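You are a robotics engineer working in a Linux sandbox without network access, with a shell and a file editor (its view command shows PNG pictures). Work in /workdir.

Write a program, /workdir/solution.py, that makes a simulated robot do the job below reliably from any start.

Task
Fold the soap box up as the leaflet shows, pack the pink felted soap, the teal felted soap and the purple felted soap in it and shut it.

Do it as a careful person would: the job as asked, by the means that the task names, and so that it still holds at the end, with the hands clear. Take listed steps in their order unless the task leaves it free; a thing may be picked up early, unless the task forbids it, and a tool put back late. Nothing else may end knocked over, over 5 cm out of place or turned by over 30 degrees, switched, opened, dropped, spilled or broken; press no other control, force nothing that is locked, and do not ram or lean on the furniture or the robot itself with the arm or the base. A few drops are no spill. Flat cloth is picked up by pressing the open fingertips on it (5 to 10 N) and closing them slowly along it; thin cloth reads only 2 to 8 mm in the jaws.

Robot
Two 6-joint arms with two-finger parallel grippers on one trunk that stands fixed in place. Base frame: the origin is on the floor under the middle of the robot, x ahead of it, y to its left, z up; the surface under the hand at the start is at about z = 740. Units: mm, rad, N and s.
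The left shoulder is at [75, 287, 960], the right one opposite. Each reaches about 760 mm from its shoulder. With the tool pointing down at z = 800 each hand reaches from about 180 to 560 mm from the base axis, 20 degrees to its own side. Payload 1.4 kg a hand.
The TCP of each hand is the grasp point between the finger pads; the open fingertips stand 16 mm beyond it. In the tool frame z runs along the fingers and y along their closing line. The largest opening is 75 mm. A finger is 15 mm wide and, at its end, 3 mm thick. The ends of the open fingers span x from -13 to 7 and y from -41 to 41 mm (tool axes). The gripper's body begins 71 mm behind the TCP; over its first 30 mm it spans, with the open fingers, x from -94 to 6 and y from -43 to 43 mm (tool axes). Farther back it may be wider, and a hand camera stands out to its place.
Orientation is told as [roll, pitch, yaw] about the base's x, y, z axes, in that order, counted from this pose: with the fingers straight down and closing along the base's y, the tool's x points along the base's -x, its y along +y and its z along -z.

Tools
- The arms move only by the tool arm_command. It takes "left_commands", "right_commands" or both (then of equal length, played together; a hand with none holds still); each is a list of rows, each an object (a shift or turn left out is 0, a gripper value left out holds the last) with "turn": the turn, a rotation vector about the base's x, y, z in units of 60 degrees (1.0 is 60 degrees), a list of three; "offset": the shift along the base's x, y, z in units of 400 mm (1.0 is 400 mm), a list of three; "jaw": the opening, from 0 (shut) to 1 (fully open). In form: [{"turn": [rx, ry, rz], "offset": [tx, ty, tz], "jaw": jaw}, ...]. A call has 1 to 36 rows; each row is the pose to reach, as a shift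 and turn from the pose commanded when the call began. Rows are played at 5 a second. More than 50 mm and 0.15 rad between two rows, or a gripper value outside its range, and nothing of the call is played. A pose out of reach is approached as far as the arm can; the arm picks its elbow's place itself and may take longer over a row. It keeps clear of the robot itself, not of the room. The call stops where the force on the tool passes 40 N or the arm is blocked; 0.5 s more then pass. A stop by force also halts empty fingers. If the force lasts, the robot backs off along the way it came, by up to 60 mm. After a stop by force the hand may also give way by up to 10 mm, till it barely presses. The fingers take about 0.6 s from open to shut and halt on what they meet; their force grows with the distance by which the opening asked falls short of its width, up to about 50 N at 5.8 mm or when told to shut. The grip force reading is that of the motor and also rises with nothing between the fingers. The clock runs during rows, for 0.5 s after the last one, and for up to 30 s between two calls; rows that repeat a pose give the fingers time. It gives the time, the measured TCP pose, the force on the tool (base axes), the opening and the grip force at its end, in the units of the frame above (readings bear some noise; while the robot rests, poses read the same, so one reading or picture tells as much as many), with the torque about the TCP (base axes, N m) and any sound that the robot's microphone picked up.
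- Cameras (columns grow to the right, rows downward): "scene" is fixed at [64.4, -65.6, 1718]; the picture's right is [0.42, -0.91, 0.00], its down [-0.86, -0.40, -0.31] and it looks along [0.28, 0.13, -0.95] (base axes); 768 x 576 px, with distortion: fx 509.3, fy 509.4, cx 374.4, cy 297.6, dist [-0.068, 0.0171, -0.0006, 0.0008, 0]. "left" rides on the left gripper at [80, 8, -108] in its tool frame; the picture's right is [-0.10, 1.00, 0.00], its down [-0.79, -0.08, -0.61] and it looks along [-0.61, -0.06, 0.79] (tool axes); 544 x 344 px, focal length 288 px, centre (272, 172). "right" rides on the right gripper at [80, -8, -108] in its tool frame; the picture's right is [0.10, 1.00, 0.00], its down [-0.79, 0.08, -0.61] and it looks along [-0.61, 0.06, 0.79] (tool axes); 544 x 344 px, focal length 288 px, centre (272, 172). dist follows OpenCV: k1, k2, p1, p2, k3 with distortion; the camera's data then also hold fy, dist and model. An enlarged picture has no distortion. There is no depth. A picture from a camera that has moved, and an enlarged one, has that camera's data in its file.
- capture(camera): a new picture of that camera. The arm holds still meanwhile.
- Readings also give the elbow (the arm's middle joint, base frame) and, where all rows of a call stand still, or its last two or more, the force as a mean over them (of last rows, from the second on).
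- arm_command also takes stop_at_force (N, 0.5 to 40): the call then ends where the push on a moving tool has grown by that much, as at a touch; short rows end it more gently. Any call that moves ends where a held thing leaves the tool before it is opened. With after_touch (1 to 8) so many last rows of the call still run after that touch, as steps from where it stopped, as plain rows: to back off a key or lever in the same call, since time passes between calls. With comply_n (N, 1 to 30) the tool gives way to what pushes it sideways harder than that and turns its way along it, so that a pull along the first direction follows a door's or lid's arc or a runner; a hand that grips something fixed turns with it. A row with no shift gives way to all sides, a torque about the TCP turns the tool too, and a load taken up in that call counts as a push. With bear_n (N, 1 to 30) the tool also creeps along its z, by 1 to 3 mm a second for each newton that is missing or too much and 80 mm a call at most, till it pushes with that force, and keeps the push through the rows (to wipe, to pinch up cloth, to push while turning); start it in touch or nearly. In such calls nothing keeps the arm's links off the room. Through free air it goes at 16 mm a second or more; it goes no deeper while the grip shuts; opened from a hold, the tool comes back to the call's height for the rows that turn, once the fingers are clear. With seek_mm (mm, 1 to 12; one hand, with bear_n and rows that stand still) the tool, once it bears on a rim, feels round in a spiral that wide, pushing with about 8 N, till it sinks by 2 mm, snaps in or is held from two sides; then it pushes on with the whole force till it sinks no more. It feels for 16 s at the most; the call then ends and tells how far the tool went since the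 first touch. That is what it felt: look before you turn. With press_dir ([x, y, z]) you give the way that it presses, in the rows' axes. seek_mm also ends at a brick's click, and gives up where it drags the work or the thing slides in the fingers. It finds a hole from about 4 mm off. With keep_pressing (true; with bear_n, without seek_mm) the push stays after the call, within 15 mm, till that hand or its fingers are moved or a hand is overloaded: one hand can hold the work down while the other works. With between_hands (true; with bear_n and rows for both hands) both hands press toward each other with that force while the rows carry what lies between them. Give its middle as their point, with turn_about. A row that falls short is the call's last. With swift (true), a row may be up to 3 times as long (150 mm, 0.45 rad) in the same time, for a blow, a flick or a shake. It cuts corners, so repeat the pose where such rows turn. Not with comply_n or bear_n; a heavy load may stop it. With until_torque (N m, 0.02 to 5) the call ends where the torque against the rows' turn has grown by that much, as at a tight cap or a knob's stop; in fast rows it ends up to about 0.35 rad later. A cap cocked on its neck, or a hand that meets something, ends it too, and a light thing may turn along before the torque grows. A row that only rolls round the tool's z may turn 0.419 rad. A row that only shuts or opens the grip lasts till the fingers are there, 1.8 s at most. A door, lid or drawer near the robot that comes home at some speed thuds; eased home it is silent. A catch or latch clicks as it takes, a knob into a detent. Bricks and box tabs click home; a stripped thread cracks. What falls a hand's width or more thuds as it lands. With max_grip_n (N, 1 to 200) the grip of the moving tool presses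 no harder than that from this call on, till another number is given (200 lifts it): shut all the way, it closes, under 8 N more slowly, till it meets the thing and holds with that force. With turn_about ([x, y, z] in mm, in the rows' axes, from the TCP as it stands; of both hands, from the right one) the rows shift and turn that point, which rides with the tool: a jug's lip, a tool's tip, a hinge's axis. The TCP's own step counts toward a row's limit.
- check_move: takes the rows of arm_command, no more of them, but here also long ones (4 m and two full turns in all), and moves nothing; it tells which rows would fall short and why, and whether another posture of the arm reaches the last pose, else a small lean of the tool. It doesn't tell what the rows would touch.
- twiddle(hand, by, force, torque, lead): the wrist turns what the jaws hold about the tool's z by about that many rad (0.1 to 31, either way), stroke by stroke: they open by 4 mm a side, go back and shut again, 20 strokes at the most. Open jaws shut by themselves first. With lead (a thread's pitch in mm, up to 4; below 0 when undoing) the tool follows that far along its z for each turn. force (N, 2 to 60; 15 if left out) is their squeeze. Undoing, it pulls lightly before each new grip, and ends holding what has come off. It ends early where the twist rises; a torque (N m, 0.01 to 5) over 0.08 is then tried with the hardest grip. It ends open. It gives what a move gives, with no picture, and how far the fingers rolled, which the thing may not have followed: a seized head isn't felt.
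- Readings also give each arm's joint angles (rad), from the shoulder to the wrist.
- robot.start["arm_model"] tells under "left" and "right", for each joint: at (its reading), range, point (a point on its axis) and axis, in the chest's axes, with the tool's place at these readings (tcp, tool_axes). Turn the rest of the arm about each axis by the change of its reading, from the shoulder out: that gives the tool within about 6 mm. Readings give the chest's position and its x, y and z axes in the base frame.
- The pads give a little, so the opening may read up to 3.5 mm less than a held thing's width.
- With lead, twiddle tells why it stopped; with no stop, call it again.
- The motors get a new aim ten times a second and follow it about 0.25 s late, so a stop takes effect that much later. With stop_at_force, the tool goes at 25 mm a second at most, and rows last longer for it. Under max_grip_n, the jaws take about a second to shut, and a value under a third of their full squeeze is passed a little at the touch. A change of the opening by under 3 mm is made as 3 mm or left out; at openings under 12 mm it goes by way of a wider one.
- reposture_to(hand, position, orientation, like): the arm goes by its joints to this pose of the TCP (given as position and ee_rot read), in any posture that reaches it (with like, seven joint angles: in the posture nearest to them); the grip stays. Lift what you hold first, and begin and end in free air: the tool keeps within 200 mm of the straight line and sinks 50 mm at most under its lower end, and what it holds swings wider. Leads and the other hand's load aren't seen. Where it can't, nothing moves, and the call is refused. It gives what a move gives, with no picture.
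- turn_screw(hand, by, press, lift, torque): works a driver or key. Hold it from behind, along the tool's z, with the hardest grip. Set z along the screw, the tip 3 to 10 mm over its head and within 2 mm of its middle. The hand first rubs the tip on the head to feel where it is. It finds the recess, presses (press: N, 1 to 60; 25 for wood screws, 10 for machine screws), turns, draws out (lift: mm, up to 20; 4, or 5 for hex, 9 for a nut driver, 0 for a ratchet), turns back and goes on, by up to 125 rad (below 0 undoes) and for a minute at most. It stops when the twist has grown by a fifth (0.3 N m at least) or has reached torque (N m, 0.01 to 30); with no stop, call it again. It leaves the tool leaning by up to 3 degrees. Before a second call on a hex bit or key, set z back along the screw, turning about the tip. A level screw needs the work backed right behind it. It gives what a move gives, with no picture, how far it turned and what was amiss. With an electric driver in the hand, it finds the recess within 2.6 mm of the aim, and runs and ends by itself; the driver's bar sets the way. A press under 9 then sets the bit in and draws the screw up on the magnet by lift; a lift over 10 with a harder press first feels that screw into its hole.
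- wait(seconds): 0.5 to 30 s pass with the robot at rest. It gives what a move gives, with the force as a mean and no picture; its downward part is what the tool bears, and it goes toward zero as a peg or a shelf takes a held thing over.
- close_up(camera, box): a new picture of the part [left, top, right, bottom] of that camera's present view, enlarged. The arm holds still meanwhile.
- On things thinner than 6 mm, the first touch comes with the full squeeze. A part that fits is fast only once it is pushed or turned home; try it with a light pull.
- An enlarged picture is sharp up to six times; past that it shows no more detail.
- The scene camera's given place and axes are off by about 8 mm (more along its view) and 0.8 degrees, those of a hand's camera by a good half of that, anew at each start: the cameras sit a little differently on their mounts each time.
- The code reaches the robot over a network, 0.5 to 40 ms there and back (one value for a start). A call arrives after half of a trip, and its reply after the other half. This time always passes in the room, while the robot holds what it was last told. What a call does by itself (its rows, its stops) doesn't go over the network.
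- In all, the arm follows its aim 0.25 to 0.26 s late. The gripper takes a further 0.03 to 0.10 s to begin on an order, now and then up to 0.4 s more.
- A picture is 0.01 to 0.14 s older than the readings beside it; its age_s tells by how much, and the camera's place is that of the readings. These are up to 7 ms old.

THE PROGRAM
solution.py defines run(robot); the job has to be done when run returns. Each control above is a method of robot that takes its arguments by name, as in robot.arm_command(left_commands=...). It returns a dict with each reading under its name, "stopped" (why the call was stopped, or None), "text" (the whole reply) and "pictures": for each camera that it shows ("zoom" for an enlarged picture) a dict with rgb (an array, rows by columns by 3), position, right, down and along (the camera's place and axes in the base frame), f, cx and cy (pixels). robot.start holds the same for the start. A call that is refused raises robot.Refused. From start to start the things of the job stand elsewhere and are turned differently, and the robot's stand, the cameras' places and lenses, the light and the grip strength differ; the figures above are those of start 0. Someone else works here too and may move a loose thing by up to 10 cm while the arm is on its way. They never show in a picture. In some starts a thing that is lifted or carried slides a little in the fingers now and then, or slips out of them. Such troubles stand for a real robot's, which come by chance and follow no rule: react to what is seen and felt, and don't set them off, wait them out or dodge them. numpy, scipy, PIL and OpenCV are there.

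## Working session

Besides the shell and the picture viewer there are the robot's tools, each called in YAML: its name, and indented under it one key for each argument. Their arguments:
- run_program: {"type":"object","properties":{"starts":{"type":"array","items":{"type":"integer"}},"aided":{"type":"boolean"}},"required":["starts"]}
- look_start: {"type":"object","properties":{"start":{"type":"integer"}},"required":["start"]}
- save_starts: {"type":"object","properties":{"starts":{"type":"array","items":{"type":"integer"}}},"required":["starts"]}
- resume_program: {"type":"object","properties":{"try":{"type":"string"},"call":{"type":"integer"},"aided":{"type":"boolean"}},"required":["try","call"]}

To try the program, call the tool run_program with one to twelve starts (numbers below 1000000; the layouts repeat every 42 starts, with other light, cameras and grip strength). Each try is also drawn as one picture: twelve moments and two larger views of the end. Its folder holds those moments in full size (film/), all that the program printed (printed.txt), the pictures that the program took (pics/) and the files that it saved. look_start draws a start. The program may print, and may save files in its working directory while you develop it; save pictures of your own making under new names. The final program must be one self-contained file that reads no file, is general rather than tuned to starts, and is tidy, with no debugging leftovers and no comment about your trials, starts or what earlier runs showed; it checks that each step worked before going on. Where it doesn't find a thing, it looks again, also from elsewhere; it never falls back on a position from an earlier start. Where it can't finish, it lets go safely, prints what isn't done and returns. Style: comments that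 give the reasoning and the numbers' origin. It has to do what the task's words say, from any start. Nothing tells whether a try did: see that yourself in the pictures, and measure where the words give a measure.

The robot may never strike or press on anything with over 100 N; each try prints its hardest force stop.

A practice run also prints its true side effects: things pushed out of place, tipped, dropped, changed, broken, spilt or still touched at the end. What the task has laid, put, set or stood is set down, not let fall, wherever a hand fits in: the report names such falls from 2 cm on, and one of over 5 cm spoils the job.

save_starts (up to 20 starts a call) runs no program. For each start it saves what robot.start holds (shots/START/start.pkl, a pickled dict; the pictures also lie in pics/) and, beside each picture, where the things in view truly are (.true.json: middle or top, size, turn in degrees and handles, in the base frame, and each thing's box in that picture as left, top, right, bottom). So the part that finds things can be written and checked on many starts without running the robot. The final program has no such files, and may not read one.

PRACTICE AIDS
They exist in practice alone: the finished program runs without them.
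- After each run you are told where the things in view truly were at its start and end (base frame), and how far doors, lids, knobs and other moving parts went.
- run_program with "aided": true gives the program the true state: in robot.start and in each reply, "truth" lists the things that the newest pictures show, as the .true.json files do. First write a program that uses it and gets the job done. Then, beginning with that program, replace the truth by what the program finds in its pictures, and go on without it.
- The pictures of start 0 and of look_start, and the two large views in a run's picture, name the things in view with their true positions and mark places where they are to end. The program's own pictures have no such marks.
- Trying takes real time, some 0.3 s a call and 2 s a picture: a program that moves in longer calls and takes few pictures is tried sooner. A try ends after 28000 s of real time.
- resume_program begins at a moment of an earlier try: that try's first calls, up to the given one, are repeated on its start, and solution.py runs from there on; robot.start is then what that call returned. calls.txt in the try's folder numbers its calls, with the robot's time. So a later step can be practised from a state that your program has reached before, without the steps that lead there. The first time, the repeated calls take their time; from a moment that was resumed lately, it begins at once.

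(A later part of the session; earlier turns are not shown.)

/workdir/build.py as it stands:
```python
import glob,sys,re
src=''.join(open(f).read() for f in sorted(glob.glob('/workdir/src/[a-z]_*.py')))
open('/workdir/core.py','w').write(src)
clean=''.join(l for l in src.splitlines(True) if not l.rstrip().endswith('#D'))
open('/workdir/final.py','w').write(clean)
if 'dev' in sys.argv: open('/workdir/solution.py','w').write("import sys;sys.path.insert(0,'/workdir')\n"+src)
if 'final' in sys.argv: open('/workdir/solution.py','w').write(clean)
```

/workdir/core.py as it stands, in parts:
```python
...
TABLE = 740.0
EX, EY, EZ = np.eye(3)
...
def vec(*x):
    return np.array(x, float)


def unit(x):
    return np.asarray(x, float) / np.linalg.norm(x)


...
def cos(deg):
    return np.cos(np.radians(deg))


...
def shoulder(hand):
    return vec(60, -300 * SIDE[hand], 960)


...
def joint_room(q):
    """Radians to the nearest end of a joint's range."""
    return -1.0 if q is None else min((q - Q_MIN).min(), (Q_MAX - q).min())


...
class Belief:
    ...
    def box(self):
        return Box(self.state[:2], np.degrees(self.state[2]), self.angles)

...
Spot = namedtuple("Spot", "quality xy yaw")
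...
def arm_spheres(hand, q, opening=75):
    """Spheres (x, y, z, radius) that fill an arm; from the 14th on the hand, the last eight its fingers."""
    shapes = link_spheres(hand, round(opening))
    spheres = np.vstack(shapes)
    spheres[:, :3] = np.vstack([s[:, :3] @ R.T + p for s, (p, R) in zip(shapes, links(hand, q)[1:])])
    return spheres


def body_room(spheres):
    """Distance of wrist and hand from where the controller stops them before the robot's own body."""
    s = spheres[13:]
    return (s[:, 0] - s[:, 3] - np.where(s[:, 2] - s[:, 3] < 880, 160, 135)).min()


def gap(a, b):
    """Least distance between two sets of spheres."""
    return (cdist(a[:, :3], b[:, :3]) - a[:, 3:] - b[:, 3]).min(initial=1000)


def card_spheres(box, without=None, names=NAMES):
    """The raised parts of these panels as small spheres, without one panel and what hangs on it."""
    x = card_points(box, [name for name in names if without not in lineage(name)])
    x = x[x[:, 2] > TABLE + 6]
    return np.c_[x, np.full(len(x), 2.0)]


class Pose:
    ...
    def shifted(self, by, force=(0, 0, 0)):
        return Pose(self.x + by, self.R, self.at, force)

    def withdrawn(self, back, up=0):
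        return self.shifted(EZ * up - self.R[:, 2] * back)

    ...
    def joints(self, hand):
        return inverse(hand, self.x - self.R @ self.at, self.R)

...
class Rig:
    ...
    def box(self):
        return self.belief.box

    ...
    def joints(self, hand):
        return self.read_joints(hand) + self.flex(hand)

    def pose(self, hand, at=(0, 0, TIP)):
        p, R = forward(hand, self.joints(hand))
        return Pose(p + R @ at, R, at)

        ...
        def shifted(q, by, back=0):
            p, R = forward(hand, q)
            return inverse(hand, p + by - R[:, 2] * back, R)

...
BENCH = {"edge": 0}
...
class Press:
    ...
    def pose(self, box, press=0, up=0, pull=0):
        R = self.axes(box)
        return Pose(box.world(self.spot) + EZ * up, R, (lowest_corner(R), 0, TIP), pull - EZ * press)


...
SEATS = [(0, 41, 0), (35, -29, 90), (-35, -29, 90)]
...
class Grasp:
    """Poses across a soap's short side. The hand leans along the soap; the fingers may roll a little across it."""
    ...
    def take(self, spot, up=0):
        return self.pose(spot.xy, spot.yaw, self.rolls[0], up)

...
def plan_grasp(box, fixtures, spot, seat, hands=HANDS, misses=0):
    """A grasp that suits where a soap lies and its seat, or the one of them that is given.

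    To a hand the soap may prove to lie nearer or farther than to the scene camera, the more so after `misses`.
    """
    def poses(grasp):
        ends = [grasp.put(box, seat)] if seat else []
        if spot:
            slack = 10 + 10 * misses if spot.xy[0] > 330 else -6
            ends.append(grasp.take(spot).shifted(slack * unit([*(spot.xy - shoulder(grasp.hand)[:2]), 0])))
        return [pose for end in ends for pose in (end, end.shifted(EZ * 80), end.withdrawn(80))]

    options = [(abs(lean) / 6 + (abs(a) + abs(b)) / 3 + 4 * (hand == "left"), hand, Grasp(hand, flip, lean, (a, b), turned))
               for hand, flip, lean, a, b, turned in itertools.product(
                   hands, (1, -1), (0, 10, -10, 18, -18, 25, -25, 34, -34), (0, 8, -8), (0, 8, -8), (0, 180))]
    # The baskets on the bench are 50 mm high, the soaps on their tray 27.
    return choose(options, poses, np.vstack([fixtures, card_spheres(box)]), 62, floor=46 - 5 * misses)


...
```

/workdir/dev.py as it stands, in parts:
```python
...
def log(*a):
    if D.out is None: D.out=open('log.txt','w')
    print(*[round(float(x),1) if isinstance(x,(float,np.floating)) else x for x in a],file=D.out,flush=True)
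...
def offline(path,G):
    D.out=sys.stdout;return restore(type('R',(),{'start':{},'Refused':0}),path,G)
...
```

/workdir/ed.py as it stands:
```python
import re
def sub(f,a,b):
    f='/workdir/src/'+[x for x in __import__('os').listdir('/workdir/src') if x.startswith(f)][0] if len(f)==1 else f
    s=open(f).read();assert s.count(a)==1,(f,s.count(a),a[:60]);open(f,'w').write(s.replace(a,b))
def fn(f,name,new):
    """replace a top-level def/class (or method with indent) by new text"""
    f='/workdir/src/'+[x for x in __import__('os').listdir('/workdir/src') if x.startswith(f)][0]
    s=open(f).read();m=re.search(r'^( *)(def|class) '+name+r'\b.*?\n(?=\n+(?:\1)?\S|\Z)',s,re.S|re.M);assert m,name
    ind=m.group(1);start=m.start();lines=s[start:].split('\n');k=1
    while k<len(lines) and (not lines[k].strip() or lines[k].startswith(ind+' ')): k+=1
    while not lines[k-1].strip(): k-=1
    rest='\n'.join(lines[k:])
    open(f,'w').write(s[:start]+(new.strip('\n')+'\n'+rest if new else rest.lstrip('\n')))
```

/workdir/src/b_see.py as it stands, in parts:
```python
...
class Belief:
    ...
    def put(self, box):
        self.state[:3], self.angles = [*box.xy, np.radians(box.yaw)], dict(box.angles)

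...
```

```bash
cd /workdir && cat src/d_move.py
```

```text
# ---------------------------------------------------------------- moving

# N m per radian by which a joint falls short of its command, and the degrees that friction eats.
STIFFNESS = vec(76, 76, 76, 9, 9, 9)
FRICTION = np.radians([0.25, 0.6, 0.5, 0.3, 0.25, 0.25])
TIP = 16.0
OTHER = dict(zip(HANDS, HANDS[::-1]))


def beads(a, b, radius, count):
    return [[*(vec(*a) + (vec(*b) - a) * f), radius] for f in np.linspace(0, 1, count)]


@functools.cache
def link_spheres(hand, opening):
    y = opening / 2
    tool = beads([-20, 0, -115], [80, -8 * SIDE[hand], -108], 10, 6)
    tool += [[90, -8 * SIDE[hand], -120, 22], [-80, 0, -110, 20]]
    for x in (-12, -44, -78):
        tool += beads([x, -28, -82], [x, 28, -82], 21, 3) + beads([x, -y - 10, -62], [x, y + 10, -62], 19, 2)
    for k in (-1, 1):
        tool += [[-3, k * (y + 1), 8, 8], [-5, k * (y + 3), -10, 11], [-8, k * (y + 6), -32, 15],
                 [-32, k * (y + 6), -35, 16]]
    return [np.array(shape) for shape in (
        beads([0, 0, 0], [0, 0, 264], 42, 6),
        beads([0, 0, 0], [50, 0, 60], 48, 2) + beads([60, 0, 60], [215, 0, 60], 36, 5),
        beads([0, 0, 0], [35, 0, 0], 44, 2) + beads([62, 0, -40], [80, 0, -76], 42, 2),
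        beads([0, 0, 0], [0, 0, -60], 38, 3), tool)]


def arm_spheres(hand, q, opening=75):
    """Spheres (x, y, z, radius) that fill an arm; from the 14th on the hand, the last eight its fingers."""
    shapes = link_spheres(hand, round(opening))
    spheres = np.vstack(shapes)
    spheres[:, :3] = np.vstack([s[:, :3] @ R.T + p for s, (p, R) in zip(shapes, links(hand, q)[1:])])
    return spheres


def body_room(spheres):
    """Distance of wrist and hand from where the controller stops them before the robot's own body."""
    s = spheres[13:]
    return (s[:, 0] - s[:, 3] - np.where(s[:, 2] - s[:, 3] < 880, 160, 135)).min()


def gap(a, b):
    """Least distance between two sets of spheres."""
    return (cdist(a[:, :3], b[:, :3]) - a[:, 3:] - b[:, 3]).min(initial=1000)


def card_spheres(box, without=None, names=NAMES):
    """The raised parts of these panels as small spheres, without one panel and what hangs on it."""
    x = card_points(box, [name for name in names if without not in lineage(name)])
    x = x[x[:, 2] > TABLE + 6]
    return np.c_[x, np.full(len(x), 2.0)]


class Pose:
    """The tool point `at` lies at x, with tool axes R, and pushes with `force`; all in the base frame."""

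    def __init__(self, x, R, at=(0, 0, TIP), force=(0, 0, 0)):
        self.x, self.R, self.at, self.force = vec(*x), R, vec(*at), vec(*force)

    def shifted(self, by, force=(0, 0, 0)):
        return Pose(self.x + by, self.R, self.at, force)

    def withdrawn(self, back, up=0):
        return self.shifted(EZ * up - self.R[:, 2] * back)

    def pushing(self, force=(0, 0, 0)):
        return Pose(self.x, self.R, self.at, force)

    def toward(self, other, f):
        start = self.x + self.R @ (other.at - self.at)
        return Pose(start + (other.x - start) * f, rot(rotvec(other.R @ self.R.T) * f) @ self.R, other.at,
                    self.force + (other.force - self.force) * f)

    def joints(self, hand):
        return inverse(hand, self.x - self.R @ self.at, self.R)

    def command(self, hand):
        """The joints are springs: aiming past the pose by torque over stiffness gives the force."""
        q = self.joints(hand)
        if q is None:
            raise Mishap("a pose is out of reach")
        return q + jacobian(hand, q, self.x)[:3].T @ self.force / 1000 / STIFFNESS if self.force.any() else q


class Rig:
    """The robot, moved in true places."""

    def __init__(self, robot):
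        self.robot, self.reading = robot, robot.start
        self.believe(Belief())
        self.sent, self.asked, self.lead, self.goal = {}, {}, {}, {}
        self.holding, self.unsure, self.seated, self.gains = {}, {}, {}, {}
        self.flattened, self.heard, self.fresh, self.mishaps, self.futile = set(), "", None, 0, Counter()
        self.jaw = {h: self.opening(h) for h in HANDS}
        # Until the leaflet is found, it is taken to stand as near as it can without touching the blank.
        self.fixtures, self.bare, self.home = leaflet_spheres(Spot(0, (550, 200), 0)), False, None
        self.resume()
        self.scene = self.view("scene", robot.start["pictures"]["scene"])
        self.parks = {h: self.parking(h) for h in HANDS}

    def believe(self, belief):
        self.belief = belief
        KNOWN_ERRORS.update({hand: belief.arm_errors(hand) for hand in HANDS})

    @property
    def box(self):
        return self.belief.box

    def parking(self, hand):
        """Joint angles with the arm swung aside, as little as leaves the bench in the scene camera's sight."""
        bench = self.scene.project(vec(*itertools.product(range(220, 700, 30), range(-380, 560, 30), [TABLE])))

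        def aside(swing):
            R = turn(EZ, -swing * SIDE[hand])
            return inverse(hand, shoulder(hand) + R @ [230, 0, 40], R @ DOWN)

        def cost(swing):
            self.scene.cover(arm_spheres(hand, aside(swing)))
            return (~self.scene.shows(bench)).sum() + swing / 5

        return aside(min((52, 80, 105, 130), key=cost))

    def resume(self):
        """Rows count from the last command, which a stop replaces: an absolute move makes it known again."""
        for h in HANDS:
            for tries_left in (2, 1, 0):
                q = np.clip(self.read_joints(h), Q_MIN + 0.04, Q_MAX - 0.04)
                p, R = forward(h, q, NO_ERRORS)
                try:
                    self.reading = self.robot.reposture_to(
                        hand=h, position=p.tolist(), orientation=Rotation.from_matrix(R @ DOWN).as_euler("xyz").tolist(),
                        like=np.insert(q, 2, 0).tolist())
                    break
                except self.robot.Refused:
                    if not tries_left:
                        raise
                    self.reading = self.robot.arm_command(**{h + "_commands": [{"offset": [0, 0, k / 80]} for k in range(7)]})
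            self.sent[h], self.asked[h], self.lead[h] = q, q, np.zeros(6)
            self.goal[h] = Pose(*forward(h, q), at=(0, 0, 0))

    def read_joints(self, hand):
        return np.array(self.reading[hand + "_joint angles"])[[0, 1, 3, 4, 5, 6]]

    def flex(self, hand):
        """Under load the links give by a further 8 % of what the motors give, which no reading shows."""
        return 0.08 * (self.read_joints(hand) - self.asked[hand])

    def joints(self, hand):
        return self.read_joints(hand) + self.flex(hand)

    def pose(self, hand, at=(0, 0, TIP)):
        p, R = forward(hand, self.joints(hand))
        return Pose(p + R @ at, R, at)

    def push(self, hand, at):
        """The force at a tool point that would explain how far it has stayed behind its command."""
        q = self.joints(hand)
        J = jacobian(hand, q, self.pose(hand, at).x)[:3]
        return 1000 * np.linalg.solve(J / STIFFNESS @ J.T, J @ (self.asked[hand] - q))

    def opening(self, hand):
        return self.reading[hand + "_gripper_width"]

    def spheres(self, hand):
        return arm_spheres(hand, self.joints(hand), self.opening(hand))

    def view(self, camera, picture):
        arm = (self.read_joints(camera), self.flex(camera)) if camera in HANDS else ()
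        view = View(picture, camera, self.gains.get(camera, 1), BENCH["edge"], *arm)
        view.correct(self.belief.state)
        view.cover(np.vstack([self.spheres(h) for h in HANDS]))
        return view

    def look(self, camera):
        return self.view(camera, self.robot.capture(camera=camera)["pictures"][camera])

    def overview(self):
        """The scene camera's picture, enlarged round the card."""
        self.scene.correct(self.belief.state)
        px = self.scene.project(card_points(self.box))
        part = np.clip([px.min(0) - 18, px.max(0) + 18], 0, self.scene.tan.shape[::-1]).astype(int)
        return self.view("scene", self.robot.close_up(camera="scene", box=part.ravel().tolist())["pictures"]["zoom"])

    def observe(self, *hands, mm=20, deg=5):
        """Finds the box again, and the creases that are `unsure`, with the scene camera and these hands'."""
        views = [self.overview(), *map(self.look, hands)]
        belief = self.belief.followed(views, self.unsure, mm, deg)
        found, total = agreement(belief.box, views)
        seen(self, views, belief, found / (total + 1))  #D
        if found < 0.5 * total + 10:
            raise Mishap("the box is not as expected")
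        self.believe(belief)
        self.unsure = {}

    def play(self, paths, jaws=None, again=3):
        """Plays joint angles for one or both hands, and openings: a row for each, or more if it is far."""
        jaws, rows, self.fresh = jaws or {}, [], None
        origin = dict(self.sent)
        for i, ends in enumerate(zip(*paths.values())):
            last, count = dict(self.sent), 1
            for h, q in zip(paths, ends):
                self.command(h, q)
                # A row may be 50 mm and 0.15 rad long.
                fine = [forward(h, q, NO_ERRORS) for q in np.linspace(last[h], self.sent[h], 5)]
                for (p0, R0), (p1, R1) in zip(fine, fine[1:]):
                    size = max(np.linalg.norm(p1 - p0) / 42, np.linalg.norm(rotvec(R1 @ R0.T)) / 0.125)
                    count = max(count, int(4 * size) + 1)
            rows += [(i, {h: last[h] + (self.sent[h] - last[h]) * (k + 1) / count for h in paths}) for k in range(count)]
        for first in range(0, len(rows), 36):
            call = {h + "_commands": [] for h in paths}
            for h in paths:
                p0, R0 = forward(h, rows[first - 1][1][h] if first else origin[h], NO_ERRORS)
                for i, joints in rows[first:first + 36]:
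                    p, R = forward(h, joints[h], NO_ERRORS)
                    row = {"offset": ((p - p0) / 400).tolist(), "turn": (rotvec(R @ R0.T) / (np.pi / 3)).tolist()}
                    call[h + "_commands"].append(row | ({"jaw": float(np.clip(jaws[h][i] / 75, 0, 1))} if h in jaws else {}))
            trouble = self.send(**call)
            if trouble:
                # A panel that turns between the fingers counts as a thing that has left them: go on from there.
                slip = re.search(r"row (\d+).*left the tool", trouble)
                if not (slip and again):
                    raise Mishap("a move was cut short")
                i = rows[min(first + int(slip.group(1)), len(rows)) - 1][0]
                return self.play({h: paths[h][i:] for h in paths}, {h: jaws[h][i:] for h in jaws}, again - 1)

    def send(self, tool="arm_command", **call):
        """Makes a call; returns its text if it was cut short."""
        try:
            self.reading = getattr(self.robot, tool)(**call)
        except self.robot.Refused:
            self.resume()
            raise
        text = self.reading["text"]
        self.heard += "".join(re.findall("heard:.*", text))
        if self.reading["stopped"] or "out of reach" in text:
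            self.resume()
            return text

    def command(self, hand, q):
        """Notes the joint angles to send. A joint stays behind by its friction, so they lead by that much."""
        lead = self.lead[hand]
        self.lead[hand] = lead + np.clip(2 * (q - self.asked[hand]), np.minimum(-FRICTION - lead, 0),
                                         np.maximum(FRICTION - lead, 0))
        self.sent[hand] = np.clip(q + self.lead[hand], Q_MIN + 0.01, Q_MAX - 0.01)
        self.asked[hand] = self.sent[hand] - self.lead[hand]

    def follow(self, hand, steps, jaws=None):
        """Plays one row for each pose and opening.

        If the other hand holds the card down, it answers most of every level push with the opposite one.
        """
        paths, hold = {hand: steps}, self.holding.get(OTHER[hand])
        if hold:
            paths[OTHER[hand]] = [hold.pushing(hold.force - step.force * [0.7, 0.7, 0]) for step in steps]
        if jaws is not None:
            self.jaw[hand] = jaws[-1]
        self.together(paths, None if jaws is None else {hand: jaws})

    def together(self, paths, jaws=None):
        self.play({h: [step.command(h) for step in steps] for h, steps in paths.items()}, jaws)
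        self.goal |= {h: steps[-1] for h, steps in paths.items()}
        trace(self, paths)  #D

    def move(self, hand, *poses, speed=12, rate=4, jaw=None):
        """Straight moves through the poses, at most `speed` mm and `rate` degrees a row."""
        steps = []
        for start, pose in zip((self.goal[hand], *poses), poses):
            (p0, R0), (p1, R1) = forward(hand, start.command(hand)), forward(hand, pose.command(hand))
            turned = np.degrees(np.linalg.norm(rotvec(R1 @ R0.T)))
            count = int(max(np.linalg.norm(p1 - p0) / speed, turned / rate)) + 1
            steps += [start.toward(pose, (k + 1) / count) for k in range(count)]
        self.follow(hand, steps, None if jaw is None else np.linspace(self.jaw[hand], jaw, len(steps) + 1)[1:])

    def grip(self, hand, opening, force=200, rows=3):
        """Works the fingers alone and returns their opening."""
        self.jaw[hand] = opening = float(np.clip(opening, 0, 75))
        if "passed its limit" in (self.send(**{hand + "_commands": [{"jaw": opening / 75}] * rows}, max_grip_n=force) or ""):
            raise Mishap("the fingers have jammed")
        trace(self, [hand])  #D
        return self.opening(hand)

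    def wait(self, seconds):
        if self.send("wait", seconds=seconds):
            raise Mishap("a hand was overloaded")

    def settle(self, hand, within=0.8):
        """In free air: adds to the command what the joints have fallen short by."""
        goal = self.goal[hand]
        for _ in range(4):
            if np.linalg.norm(self.pose(hand, goal.at).x - goal.x) < within:
                return
            short = self.asked[hand] - self.joints(hand)
            self.lead[hand] = np.clip(self.lead[hand] + short, -3 * FRICTION, 3 * FRICTION)
            self.play({hand: [self.asked[hand]]})
        if np.linalg.norm(self.pose(hand, goal.at).x - goal.x) > 12:
            self.resume()
            raise Mishap("a hand does not get to its place")

    def feel(self, hand):
        """The hand bears on a known height. That corrects the arm's model, and with it the force."""
        goal = self.goal[hand]
        felt = self.pose(hand, goal.at).x
        error = goal.x[2] - felt[2]
        log('   feel', hand[0], error)  #D
        if abs(error) < 14:
            self.belief.learn_height(hand, error_effects(hand, self.joints(hand), felt, KNOWN_ERRORS[hand])[2], error)
            self.believe(self.belief)
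            if abs(error) > 2:
                self.follow(hand, [goal] * 2)

    def clearance(self, hand, q, obstacles, opening=75):
        """Distance of an arm from the robot's trunk, the obstacles and a floor as high as the soaps and baskets."""
        s = arm_spheres(hand, q, opening)
        low = s[13:][s[13:, 2] - s[13:, 3] < 900]
        return min((s[:, 2] - s[:, 3]).min() - TABLE - 35, (low[:, 0] - low[:, 3]).min(initial=1000) - 130,
                   gap(s, obstacles))

    def obstacles(self, hand, carrying=False):
        """A soap stands out from the fingers, so with one the card counts as thicker."""
        return np.vstack([self.fixtures, card_spheres(self.box) + [0, 0, 0, 14 * carrying],
                          self.spheres(OTHER[hand]) + [0, 0, 0, 12]])

    def park(self, *hands):
        for hand in hands or HANDS:
            if abs(self.asked[hand] - self.parks[hand]).max() > 0.2:
                self.travel(hand, self.parks[hand])

    def travel(self, hand, target, jaw=None, carrying=False):
        """Goes by the joints to a pose or joint angles, round whatever is in the way.

        The fingers stay narrow among things: they shut as soon as they are clear, and open only at the end.
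        """
        end = target.joints(hand) if isinstance(target, Pose) else target
        if joint_room(end) < 0:
            raise Mishap("a pose is out of reach")
        obstacles, dice = self.obstacles(hand, carrying), np.random.default_rng(self.mishaps)

        def room(q):
            return self.clearance(hand, q, obstacles, self.opening(hand)) if joint_room(q) >= 0 else -1000

        def shifted(q, by, back=0):
            p, R = forward(hand, q)
            return inverse(hand, p + by - R[:, 2] * back, R)

        def way_out(q):
            """Small steps from a tight place, each the one that gains the most room."""
            way = [q]
            while room(q) < 24 and len(way) < 14:
                q = max([shifted(q, EZ * 10), shifted(q, 0, 10), *(q + dice.normal(0, 0.018, (30, 6)))], key=room)
                if room(q) <= room(way[-1]):
                    break
                way.append(q)
            return way

        first, last = way_out(np.clip(self.joints(hand), Q_MIN, Q_MAX)), way_out(end)[::-1]
        a, b = first[-1], last[0]
        need = min(20, room(a) - 4, room(b) - 4)

        def free(a, b):
            return all(room(q) >= need for q in np.linspace(a, b, int(abs(b - a).max() / 0.05) + 2)[1:-1])

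        def routes():
            yield []
            for height in (40, 90, 150):
                yield [shifted(a, EZ * height), shifted(b, EZ * height)]
            for k in range(600):
                up = [shifted(q, EZ * dice.uniform(0, 120) + dice.normal(0, 25, 3), dice.uniform(0, 60)) for q in (a, b)]
                middle = (a + b) / 2 + dice.normal(0, 0.35, 6) - [0, 0.3, 0, 0, 0, 0] if k % 8 else self.parks[hand]
                yield [up[0] if k % 3 else a, middle, up[1] if k % 5 else b]

        for route in routes():
            stops = [a, *route, b]
            if all(joint_room(q) > 0.03 and room(q) >= need for q in route) and all(map(free, stops, stops[1:])):
                break
        else:
            raise Mishap("there is no free way for the " + hand + " arm")
        path, jaws = [*first[1:], *route, *last], None
        if jaw is not None and abs(jaw - self.jaw[hand]) > 1:
            k, rest = (len(first) - 1, a) if jaw < self.jaw[hand] else (len(path), end)
            path[k:k] = [rest] * 4
            jaws = {hand: [self.jaw[hand]] * (k + 1) + [jaw] * (len(path) - k - 1)}
            self.jaw[hand] = jaw
        self.play({hand: path}, jaws)
        self.goal[hand] = target if isinstance(target, Pose) else Pose(*forward(hand, end), at=(0, 0, 0))
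```

```bash
cd /workdir && cat > t.py <<'E'
import core,dev,numpy as np,itertools
from core import *
rig=dev.offline('100_start24/s10',vars(core))
print(rig.box.xy,rig.box.yaw,BENCH)
import re
L=[l for l in open('runs/100_start24/log.txt') if 'soap' in l or 'spots' in l][:8]
print(''.join(l[:220]+'\n' for l in L))
def detail(hand,pose,obst,floor=46):
    q=pose.joints(hand)
    if joint_room(q)<0: return 'out'
    s=arm_spheres(hand,q,62)
    return np.round([200*(joint_room(q)-.03),2*(516*(1-np.cos((q[2]-.24)/2))-2),body_room(s),(s[:-8,2]-s[:-8,3]).min()-TABLE-floor,gap(s[:-8],obst)])
E
python3 t.py
```

```text
[387.2 121.7] -4.084096385895953 {'edge': np.float64(192.0)}
STEP 11 packing the soaps

  spots (79, array([288., -90.])) (68, array([ 260., -167.])) (75, array([ 229., -245.]))

plan the purple soap -4.2 right {'flip': -1, 'lean': -12, 'rolls': (0, 8), 'turned': 0}

  soap purple 77.1 [ 228. -245.] 157.5 expected [ 229. -245.] 155.0 [([235.0, -244.0, 755.0], 159.0)]

  spots (75, array([295., -84.])) (66, array([ 261., -167.])) (76, array([ 230., -245.]))

plan the purple soap 2.2 right {'flip': -1, 'lean': -12, 'rolls': (0, 0), 'turned': 0}

  soap purple 77.0 [ 228. -245.] 157.5 expected [ 230. -245.] 155.0 [([235.0, -244.0, 755.0], 159.0)]

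  spots (75, array([295., -84.])) (66, array([ 260., -167.])) (76, array([ 230., -245.]))
```

```bash
cd /workdir && cat >> t.py <<'E'
spot=Spot(1,vec(230,-245),155)
obst=np.vstack([rig.fixtures,card_spheres(rig.box)])
for seat in [None,*SEATS]:
    p=plan_grasp(rig.box,rig.fixtures,spot,seat)
    g=p.site
    print(seat,p.margin,p.hand,vars(g))
    t=g.take(spot).shifted(-6*unit([*(spot.xy-shoulder('right')[:2]),0]))
    for pose in (t,t.shifted(EZ*80),t.withdrawn(80)): print('   take',detail(p.hand,pose,obst))
    if seat:
        t=g.put(rig.box,seat)
        for pose in (t,t.shifted(EZ*80),t.withdrawn(80)): print('   put',detail(p.hand,pose,obst))
for lean in (-34,-25,-18,-12,-10,0,10):
  for flip in (1,-1):
    g=Grasp('right',flip,lean,(0,0),0);t=g.take(spot)
    print(lean,flip,[detail('right',pose,obst) for pose in (t,t.shifted(EZ*80),t.withdrawn(80))])
E
python3 t.py | tail -50; grep -nE "purple|MISHAP|GIVEUP" runs/100_start24/log.txt | cut -c1-200 | head -40
```

```text
  soap purple 77.1 [ 228. -245.] 157.5 expected [ 229. -245.] 155.0 [([235.0, -244.0, 755.0], 159.0)]

  spots (75, array([295., -84.])) (66, array([ 261., -167.])) (76, array([ 230., -245.]))

plan the purple soap 2.2 right {'flip': -1, 'lean': -12, 'rolls': (0, 0), 'turned': 0}

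  soap purple 77.0 [ 228. -245.] 157.5 expected [ 230. -245.] 155.0 [([235.0, -244.0, 755.0], 159.0)]

  spots (75, array([295., -84.])) (66, array([ 260., -167.])) (76, array([ 230., -245.]))


None -5.627256387994862 right {'hand': 'right', 'flip': -1, 'lean': -18, 'rolls': (0, 0), 'turned': 0}
   take [147. 492.  23.  -6. 247.]
   take [100. 458.  23.  74. 268.]
   take [ 97. 418.  45.  70. 275.]
(0, 41, 0) -7.703642839278091 right {'hand': 'right', 'flip': -1, 'lean': -18, 'rolls': (0, 0), 'turned': 0}
   take [147. 492.  23.  -6. 247.]
   take [100. 458.  23.  74. 268.]
   take [ 97. 418.  45.  70. 275.]
   put [ 2. 25. 96. -6. -8.]
   put [  2.   6. 105.  74.  70.]
   put [11. 24. 80. 70. 72.]
(35, -29, 90) -55.2335990599332 right {'hand': 'right', 'flip': -1, 'lean': 10, 'rolls': (8, 8), 'turned': 180}
   take [ 85. 635. -55.  17. 228.]
   take [113. 569. -30.  97. 251.]
   take [112. 571. -38.  95. 237.]
   put [100.  27. 190.  17.  29.]
   put [ 37.  -0. 202.  97. 103.]
   put [ 74.  35. 190.  95.  96.]
(-35, -29, 90) -34.978188682431266 right {'hand': 'right', 'flip': -1, 'lean': 0, 'rolls': (8, 8), 'turned': 180}
   take [110. 575. -35.  16. 231.]
   take [125. 520. -10.  96. 253.]
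   take [124. 508.  -5.  95. 243.]
   put [ 70.  27. 122.  16.  12.]
   put [ 10.   1. 133.  96.  92.]
   put [ 24.  12. 122.  95.  91.]
-34 1 ['out', 'out', 'out']
-34 -1 [array([109., 374.,  52., -34., 250.]), array([ 58., 365.,  52.,  46., 267.]), array([ 45., 287.,  92.,  32., 271.])]
-25 1 ['out', 'out', 'out']
-25 -1 [array([140., 433.,  45., -18., 247.]), array([ 81., 410.,  45.,  62., 267.]), array([ 74., 354.,  76.,  55., 275.])]
-18 1 ['out', 'out', 'out']
-18 -1 [array([152., 481.,  28.,  -6., 245.]), array([ 99., 447.,  28.,  74., 266.]), array([ 95., 407.,  51.,  70., 273.])]
-12 1 ['out', 'out', 'out']
-12 -1 [array([134., 522., -11.,   4., 243.]), array([114., 479.,  14.,  84., 265.]), array([112., 453.,  29.,  82., 270.])]
-10 1 ['out', 'out', 'out']
-10 -1 [array([128., 535., -15.,   7., 242.]), array([118., 490.,  10.,  87., 264.]), array([117., 468.,  22.,  86., 268.])]
0 1 ['out', 'out', 'out']
0 -1 [array([ 98., 603., -37.,  22., 239.]), array([124., 544., -12., 102., 262.]), array([124., 544., -12., 102., 262.])]
10 1 ['out', 'out', array([  3., 707., -60.,  86., 248.])]
10 -1 [array([ 70., 670., -56.,  23., 236.]), array([100., 598., -31., 103., 259.]), array([ 93., 616., -44., 102., 256.])]
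93:MISHAP 272 a move was cut short
326:plan the purple soap -4.2 right {'flip': -1, 'lean': -12, 'rolls': (0, 8), 'turned': 0}
327:  soap purple 77.1 [ 228. -245.] 157.5 expected [ 229. -245.] 155.0 [([235.0, -244.0, 755.0], 159.0)]
329:plan the purple soap 2.2 right {'flip': -1, 'lean': -12, 'rolls': (0, 0), 'turned': 0}
330:  soap purple 77.0 [ 228. -245.] 157.5 expected [ 230. -245.] 155.0 [([235.0, -244.0, 755.0], 159.0)]
332:plan the purple soap 2.2 right {'flip': -1, 'lean': -12, 'rolls': (0, 0), 'turned': 0}
333:  soap purple 76.7 [ 227. -244.] 157.5 expected [ 230. -245.] 155.0 [([235.0, -244.0, 755.0], 159.0)]
335:plan the purple soap 7.8 right {'flip': -1, 'lean': 0, 'rolls': (8, 0), 'turned': 0}
336:  soap purple 77.5 [ 229. -246.] 157.5 expected [ 229. -245.] 155.0 [([235.0, -244.0, 755.0], 159.0)]
338:plan the purple soap -4.2 right {'flip': -1, 'lean': -12, 'rolls': (0, 8), 'turned': 0}
339:  soap purple 76.6 [ 229. -245.] 157.5 expected [ 230. -245.] 160.0 [([235.0, -244.0, 755.0], 159.0)]
341:plan the purple soap 2.2 right {'flip': -1, 'lean': -12, 'rolls': (0, 0), 'turned': 0}
342:  soap purple 77.0 [ 228. -245.] 157.5 expected [ 230. -245.] 155.0 [([235.0, -244.0, 755.0], 159.0)]
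344:plan the purple soap 2.2 right {'flip': -1, 'lean': -12, 'rolls': (0, 0), 'turned': 0}
345:  soap purple 77.0 [ 228. -245.] 157.5 expected [ 230. -245.] 155.0 [([235.0, -244.0, 755.0], 159.0)]
347:plan the purple soap 7.8 right {'flip': -1, 'lean': 0, 'rolls': (8, 0), 'turned': 0}
348:  soap purple 77.5 [ 230. -246.] 157.5 expected [ 229. -245.] 155.0 [([235.0, -244.0, 755.0], 159.0)]
350:plan the purple soap -1.2 right {'flip': -1, 'lean': -12, 'rolls': (0, 0), 'turned': 0}
351:  soap purple 76.8 [ 228. -245.] 157.5 expected [ 230. -245.] 155.0 [([235.0, -244.0, 755.0], 159.0)]
353:plan the purple soap 2.2 right {'flip': -1, 'lean': -12, 'rolls': (0, 0), 'turned': 0}
354:  soap purple 77.0 [ 228. -245.] 157.5 expected [ 230. -245.] 155.0 [([235.0, -244.0, 755.0], 159.0)]
356:plan the purple soap 2.2 right {'flip': -1, 'lean': -12, 'rolls': (0, 0), 'turned': 0}
357:  soap purple 77.0 [ 228. -244.] 157.5 expected [ 230. -245.] 155.0 [([235.0, -244.0, 755.0], 159.0)]
359:plan the purple soap 5.0 right {'flip': -1, 'lean': 0, 'rolls': (8, 0), 'turned': 0}
360:  soap purple 77.2 [ 229. -245.] 160.0 expected [ 230. -245.] 160.0 [([235.0, -244.0, 755.0], 159.0)]
362:plan the purple soap -4.2 right {'flip': -1, 'lean': -12, 'rolls': (0, 8), 'turned': 0}
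363:  soap purple 76.9 [ 229. -245.] 157.5 expected [ 230. -245.] 160.0 [([235.0, -244.0, 755.0], 159.0)]
365:plan the purple soap 2.2 right {'flip': -1, 'lean': -12, 'rolls': (0, 0), 'turned': 0}
366:  soap purple 77.0 [ 228. -245.] 157.5 expected [ 230. -245.] 155.0 [([235.0, -244.0, 755.0], 159.0)]
367:MISHAP 1109 the soaps will not go in
370:plan the purple soap 2.2 right {'flip': -1, 'lean': -12, 'rolls': (0, 0), 'turned': 180}
371:  soap purple 77.0 [ 229. -245.] 157.5 expected [ 231. -246.] 162.5 [([235.0, -244.0, 755.0], 159.0)]
373:plan the purple soap 4.4 right {'flip': -1, 'lean': 0, 'rolls': (8, 0), 'turned': 0}
374:  soap purple 77.0 [ 229. -247.] 157.5 expected [ 231. -246.] 162.5 [([235.0, -244.0, 755.0], 159.0)]
376:plan the purple soap -4.2 right {'flip': -1, 'lean': -12, 'rolls': (0, 8), 'turned': 0}
377:  soap purple 76.9 [ 229. -245.] 157.5 expected [ 230. -246.] 160.0 [([235.0, -244.0, 755.0], 159.0)]
379:plan the purple soap 2.2 right {'flip': -1, 'lean': -12, 'rolls': (0, 0), 'turned': 180}
380:  soap purple 76.7 [ 229. -245.] 157.5 expected [ 231. -246.] 162.5 [([235.0, -244.0, 755.0], 159.0)]
382:plan the purple soap 2.2 right {'flip': -1, 'lean': -12, 'rolls': (0, 0), 'turned': 180}
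383:  soap purple 76.8 [ 229. -245.] 157.5 expected [ 231. -246.] 162.5 [([235.0, -244.0, 755.0], 159.0)]
```

```bash
cd /workdir && python3 - <<'E'
from ed import *
sub('g','(0, 10, -10, 18, -18, 25, -25, 34, -34)','(0, 10, -10, 15, -15, 20, -20, 26, -26, 34, -34)')
E
python3 build.py dev && python3 t.py | grep -E "^(None|\()" ; ls -d runs/09[5-9]* runs/100* | tr '\n' ' '; df -h /workdir | tail -1
```

```text
None -0.6412260251835278 right {'hand': 'right', 'flip': -1, 'lean': -15, 'rolls': (0, 0), 'turned': 0}
(0, 41, 0) -9.361757995537 right {'hand': 'right', 'flip': -1, 'lean': -20, 'rolls': (0, 0), 'turned': 0}
(35, -29, 90) -55.2335990599332 right {'hand': 'right', 'flip': -1, 'lean': 10, 'rolls': (8, 8), 'turned': 180}
(-35, -29, 90) -34.978188682431266 right {'hand': 'right', 'flip': -1, 'lean': 0, 'rolls': (8, 8), 'turned': 180}
runs/095_start18 runs/096_start11 runs/096_start12 runs/096_start18 runs/096_start24 runs/096_start7 runs/096_start9 runs/097_start17 runs/097_start20 runs/097_start24 runs/097_start25 runs/097_start28 runs/098_start1 runs/098_start10 runs/098_start11 runs/098_start12 runs/098_start14 runs/098_start18 runs/098_start23 runs/098_start24 runs/098_start28 runs/098_start4 runs/099_start10 runs/099_start12 runs/099_start13 runs/099_start14 runs/099_start16 runs/099_start18 runs/099_start23 runs/099_start24 runs/099_start33 runs/099_start37 runs/099_start4 runs/099_start7 runs/100_start0 runs/100_start10 runs/100_start12 runs/100_start17 runs/100_start24 runs/100_start25 runs/100_start33 runs/100_start34 runs/100_start4 runs/100_start41 runs/100_start7 runs/100_start8 /dev/vda        252G   18G   64G  22% /
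```

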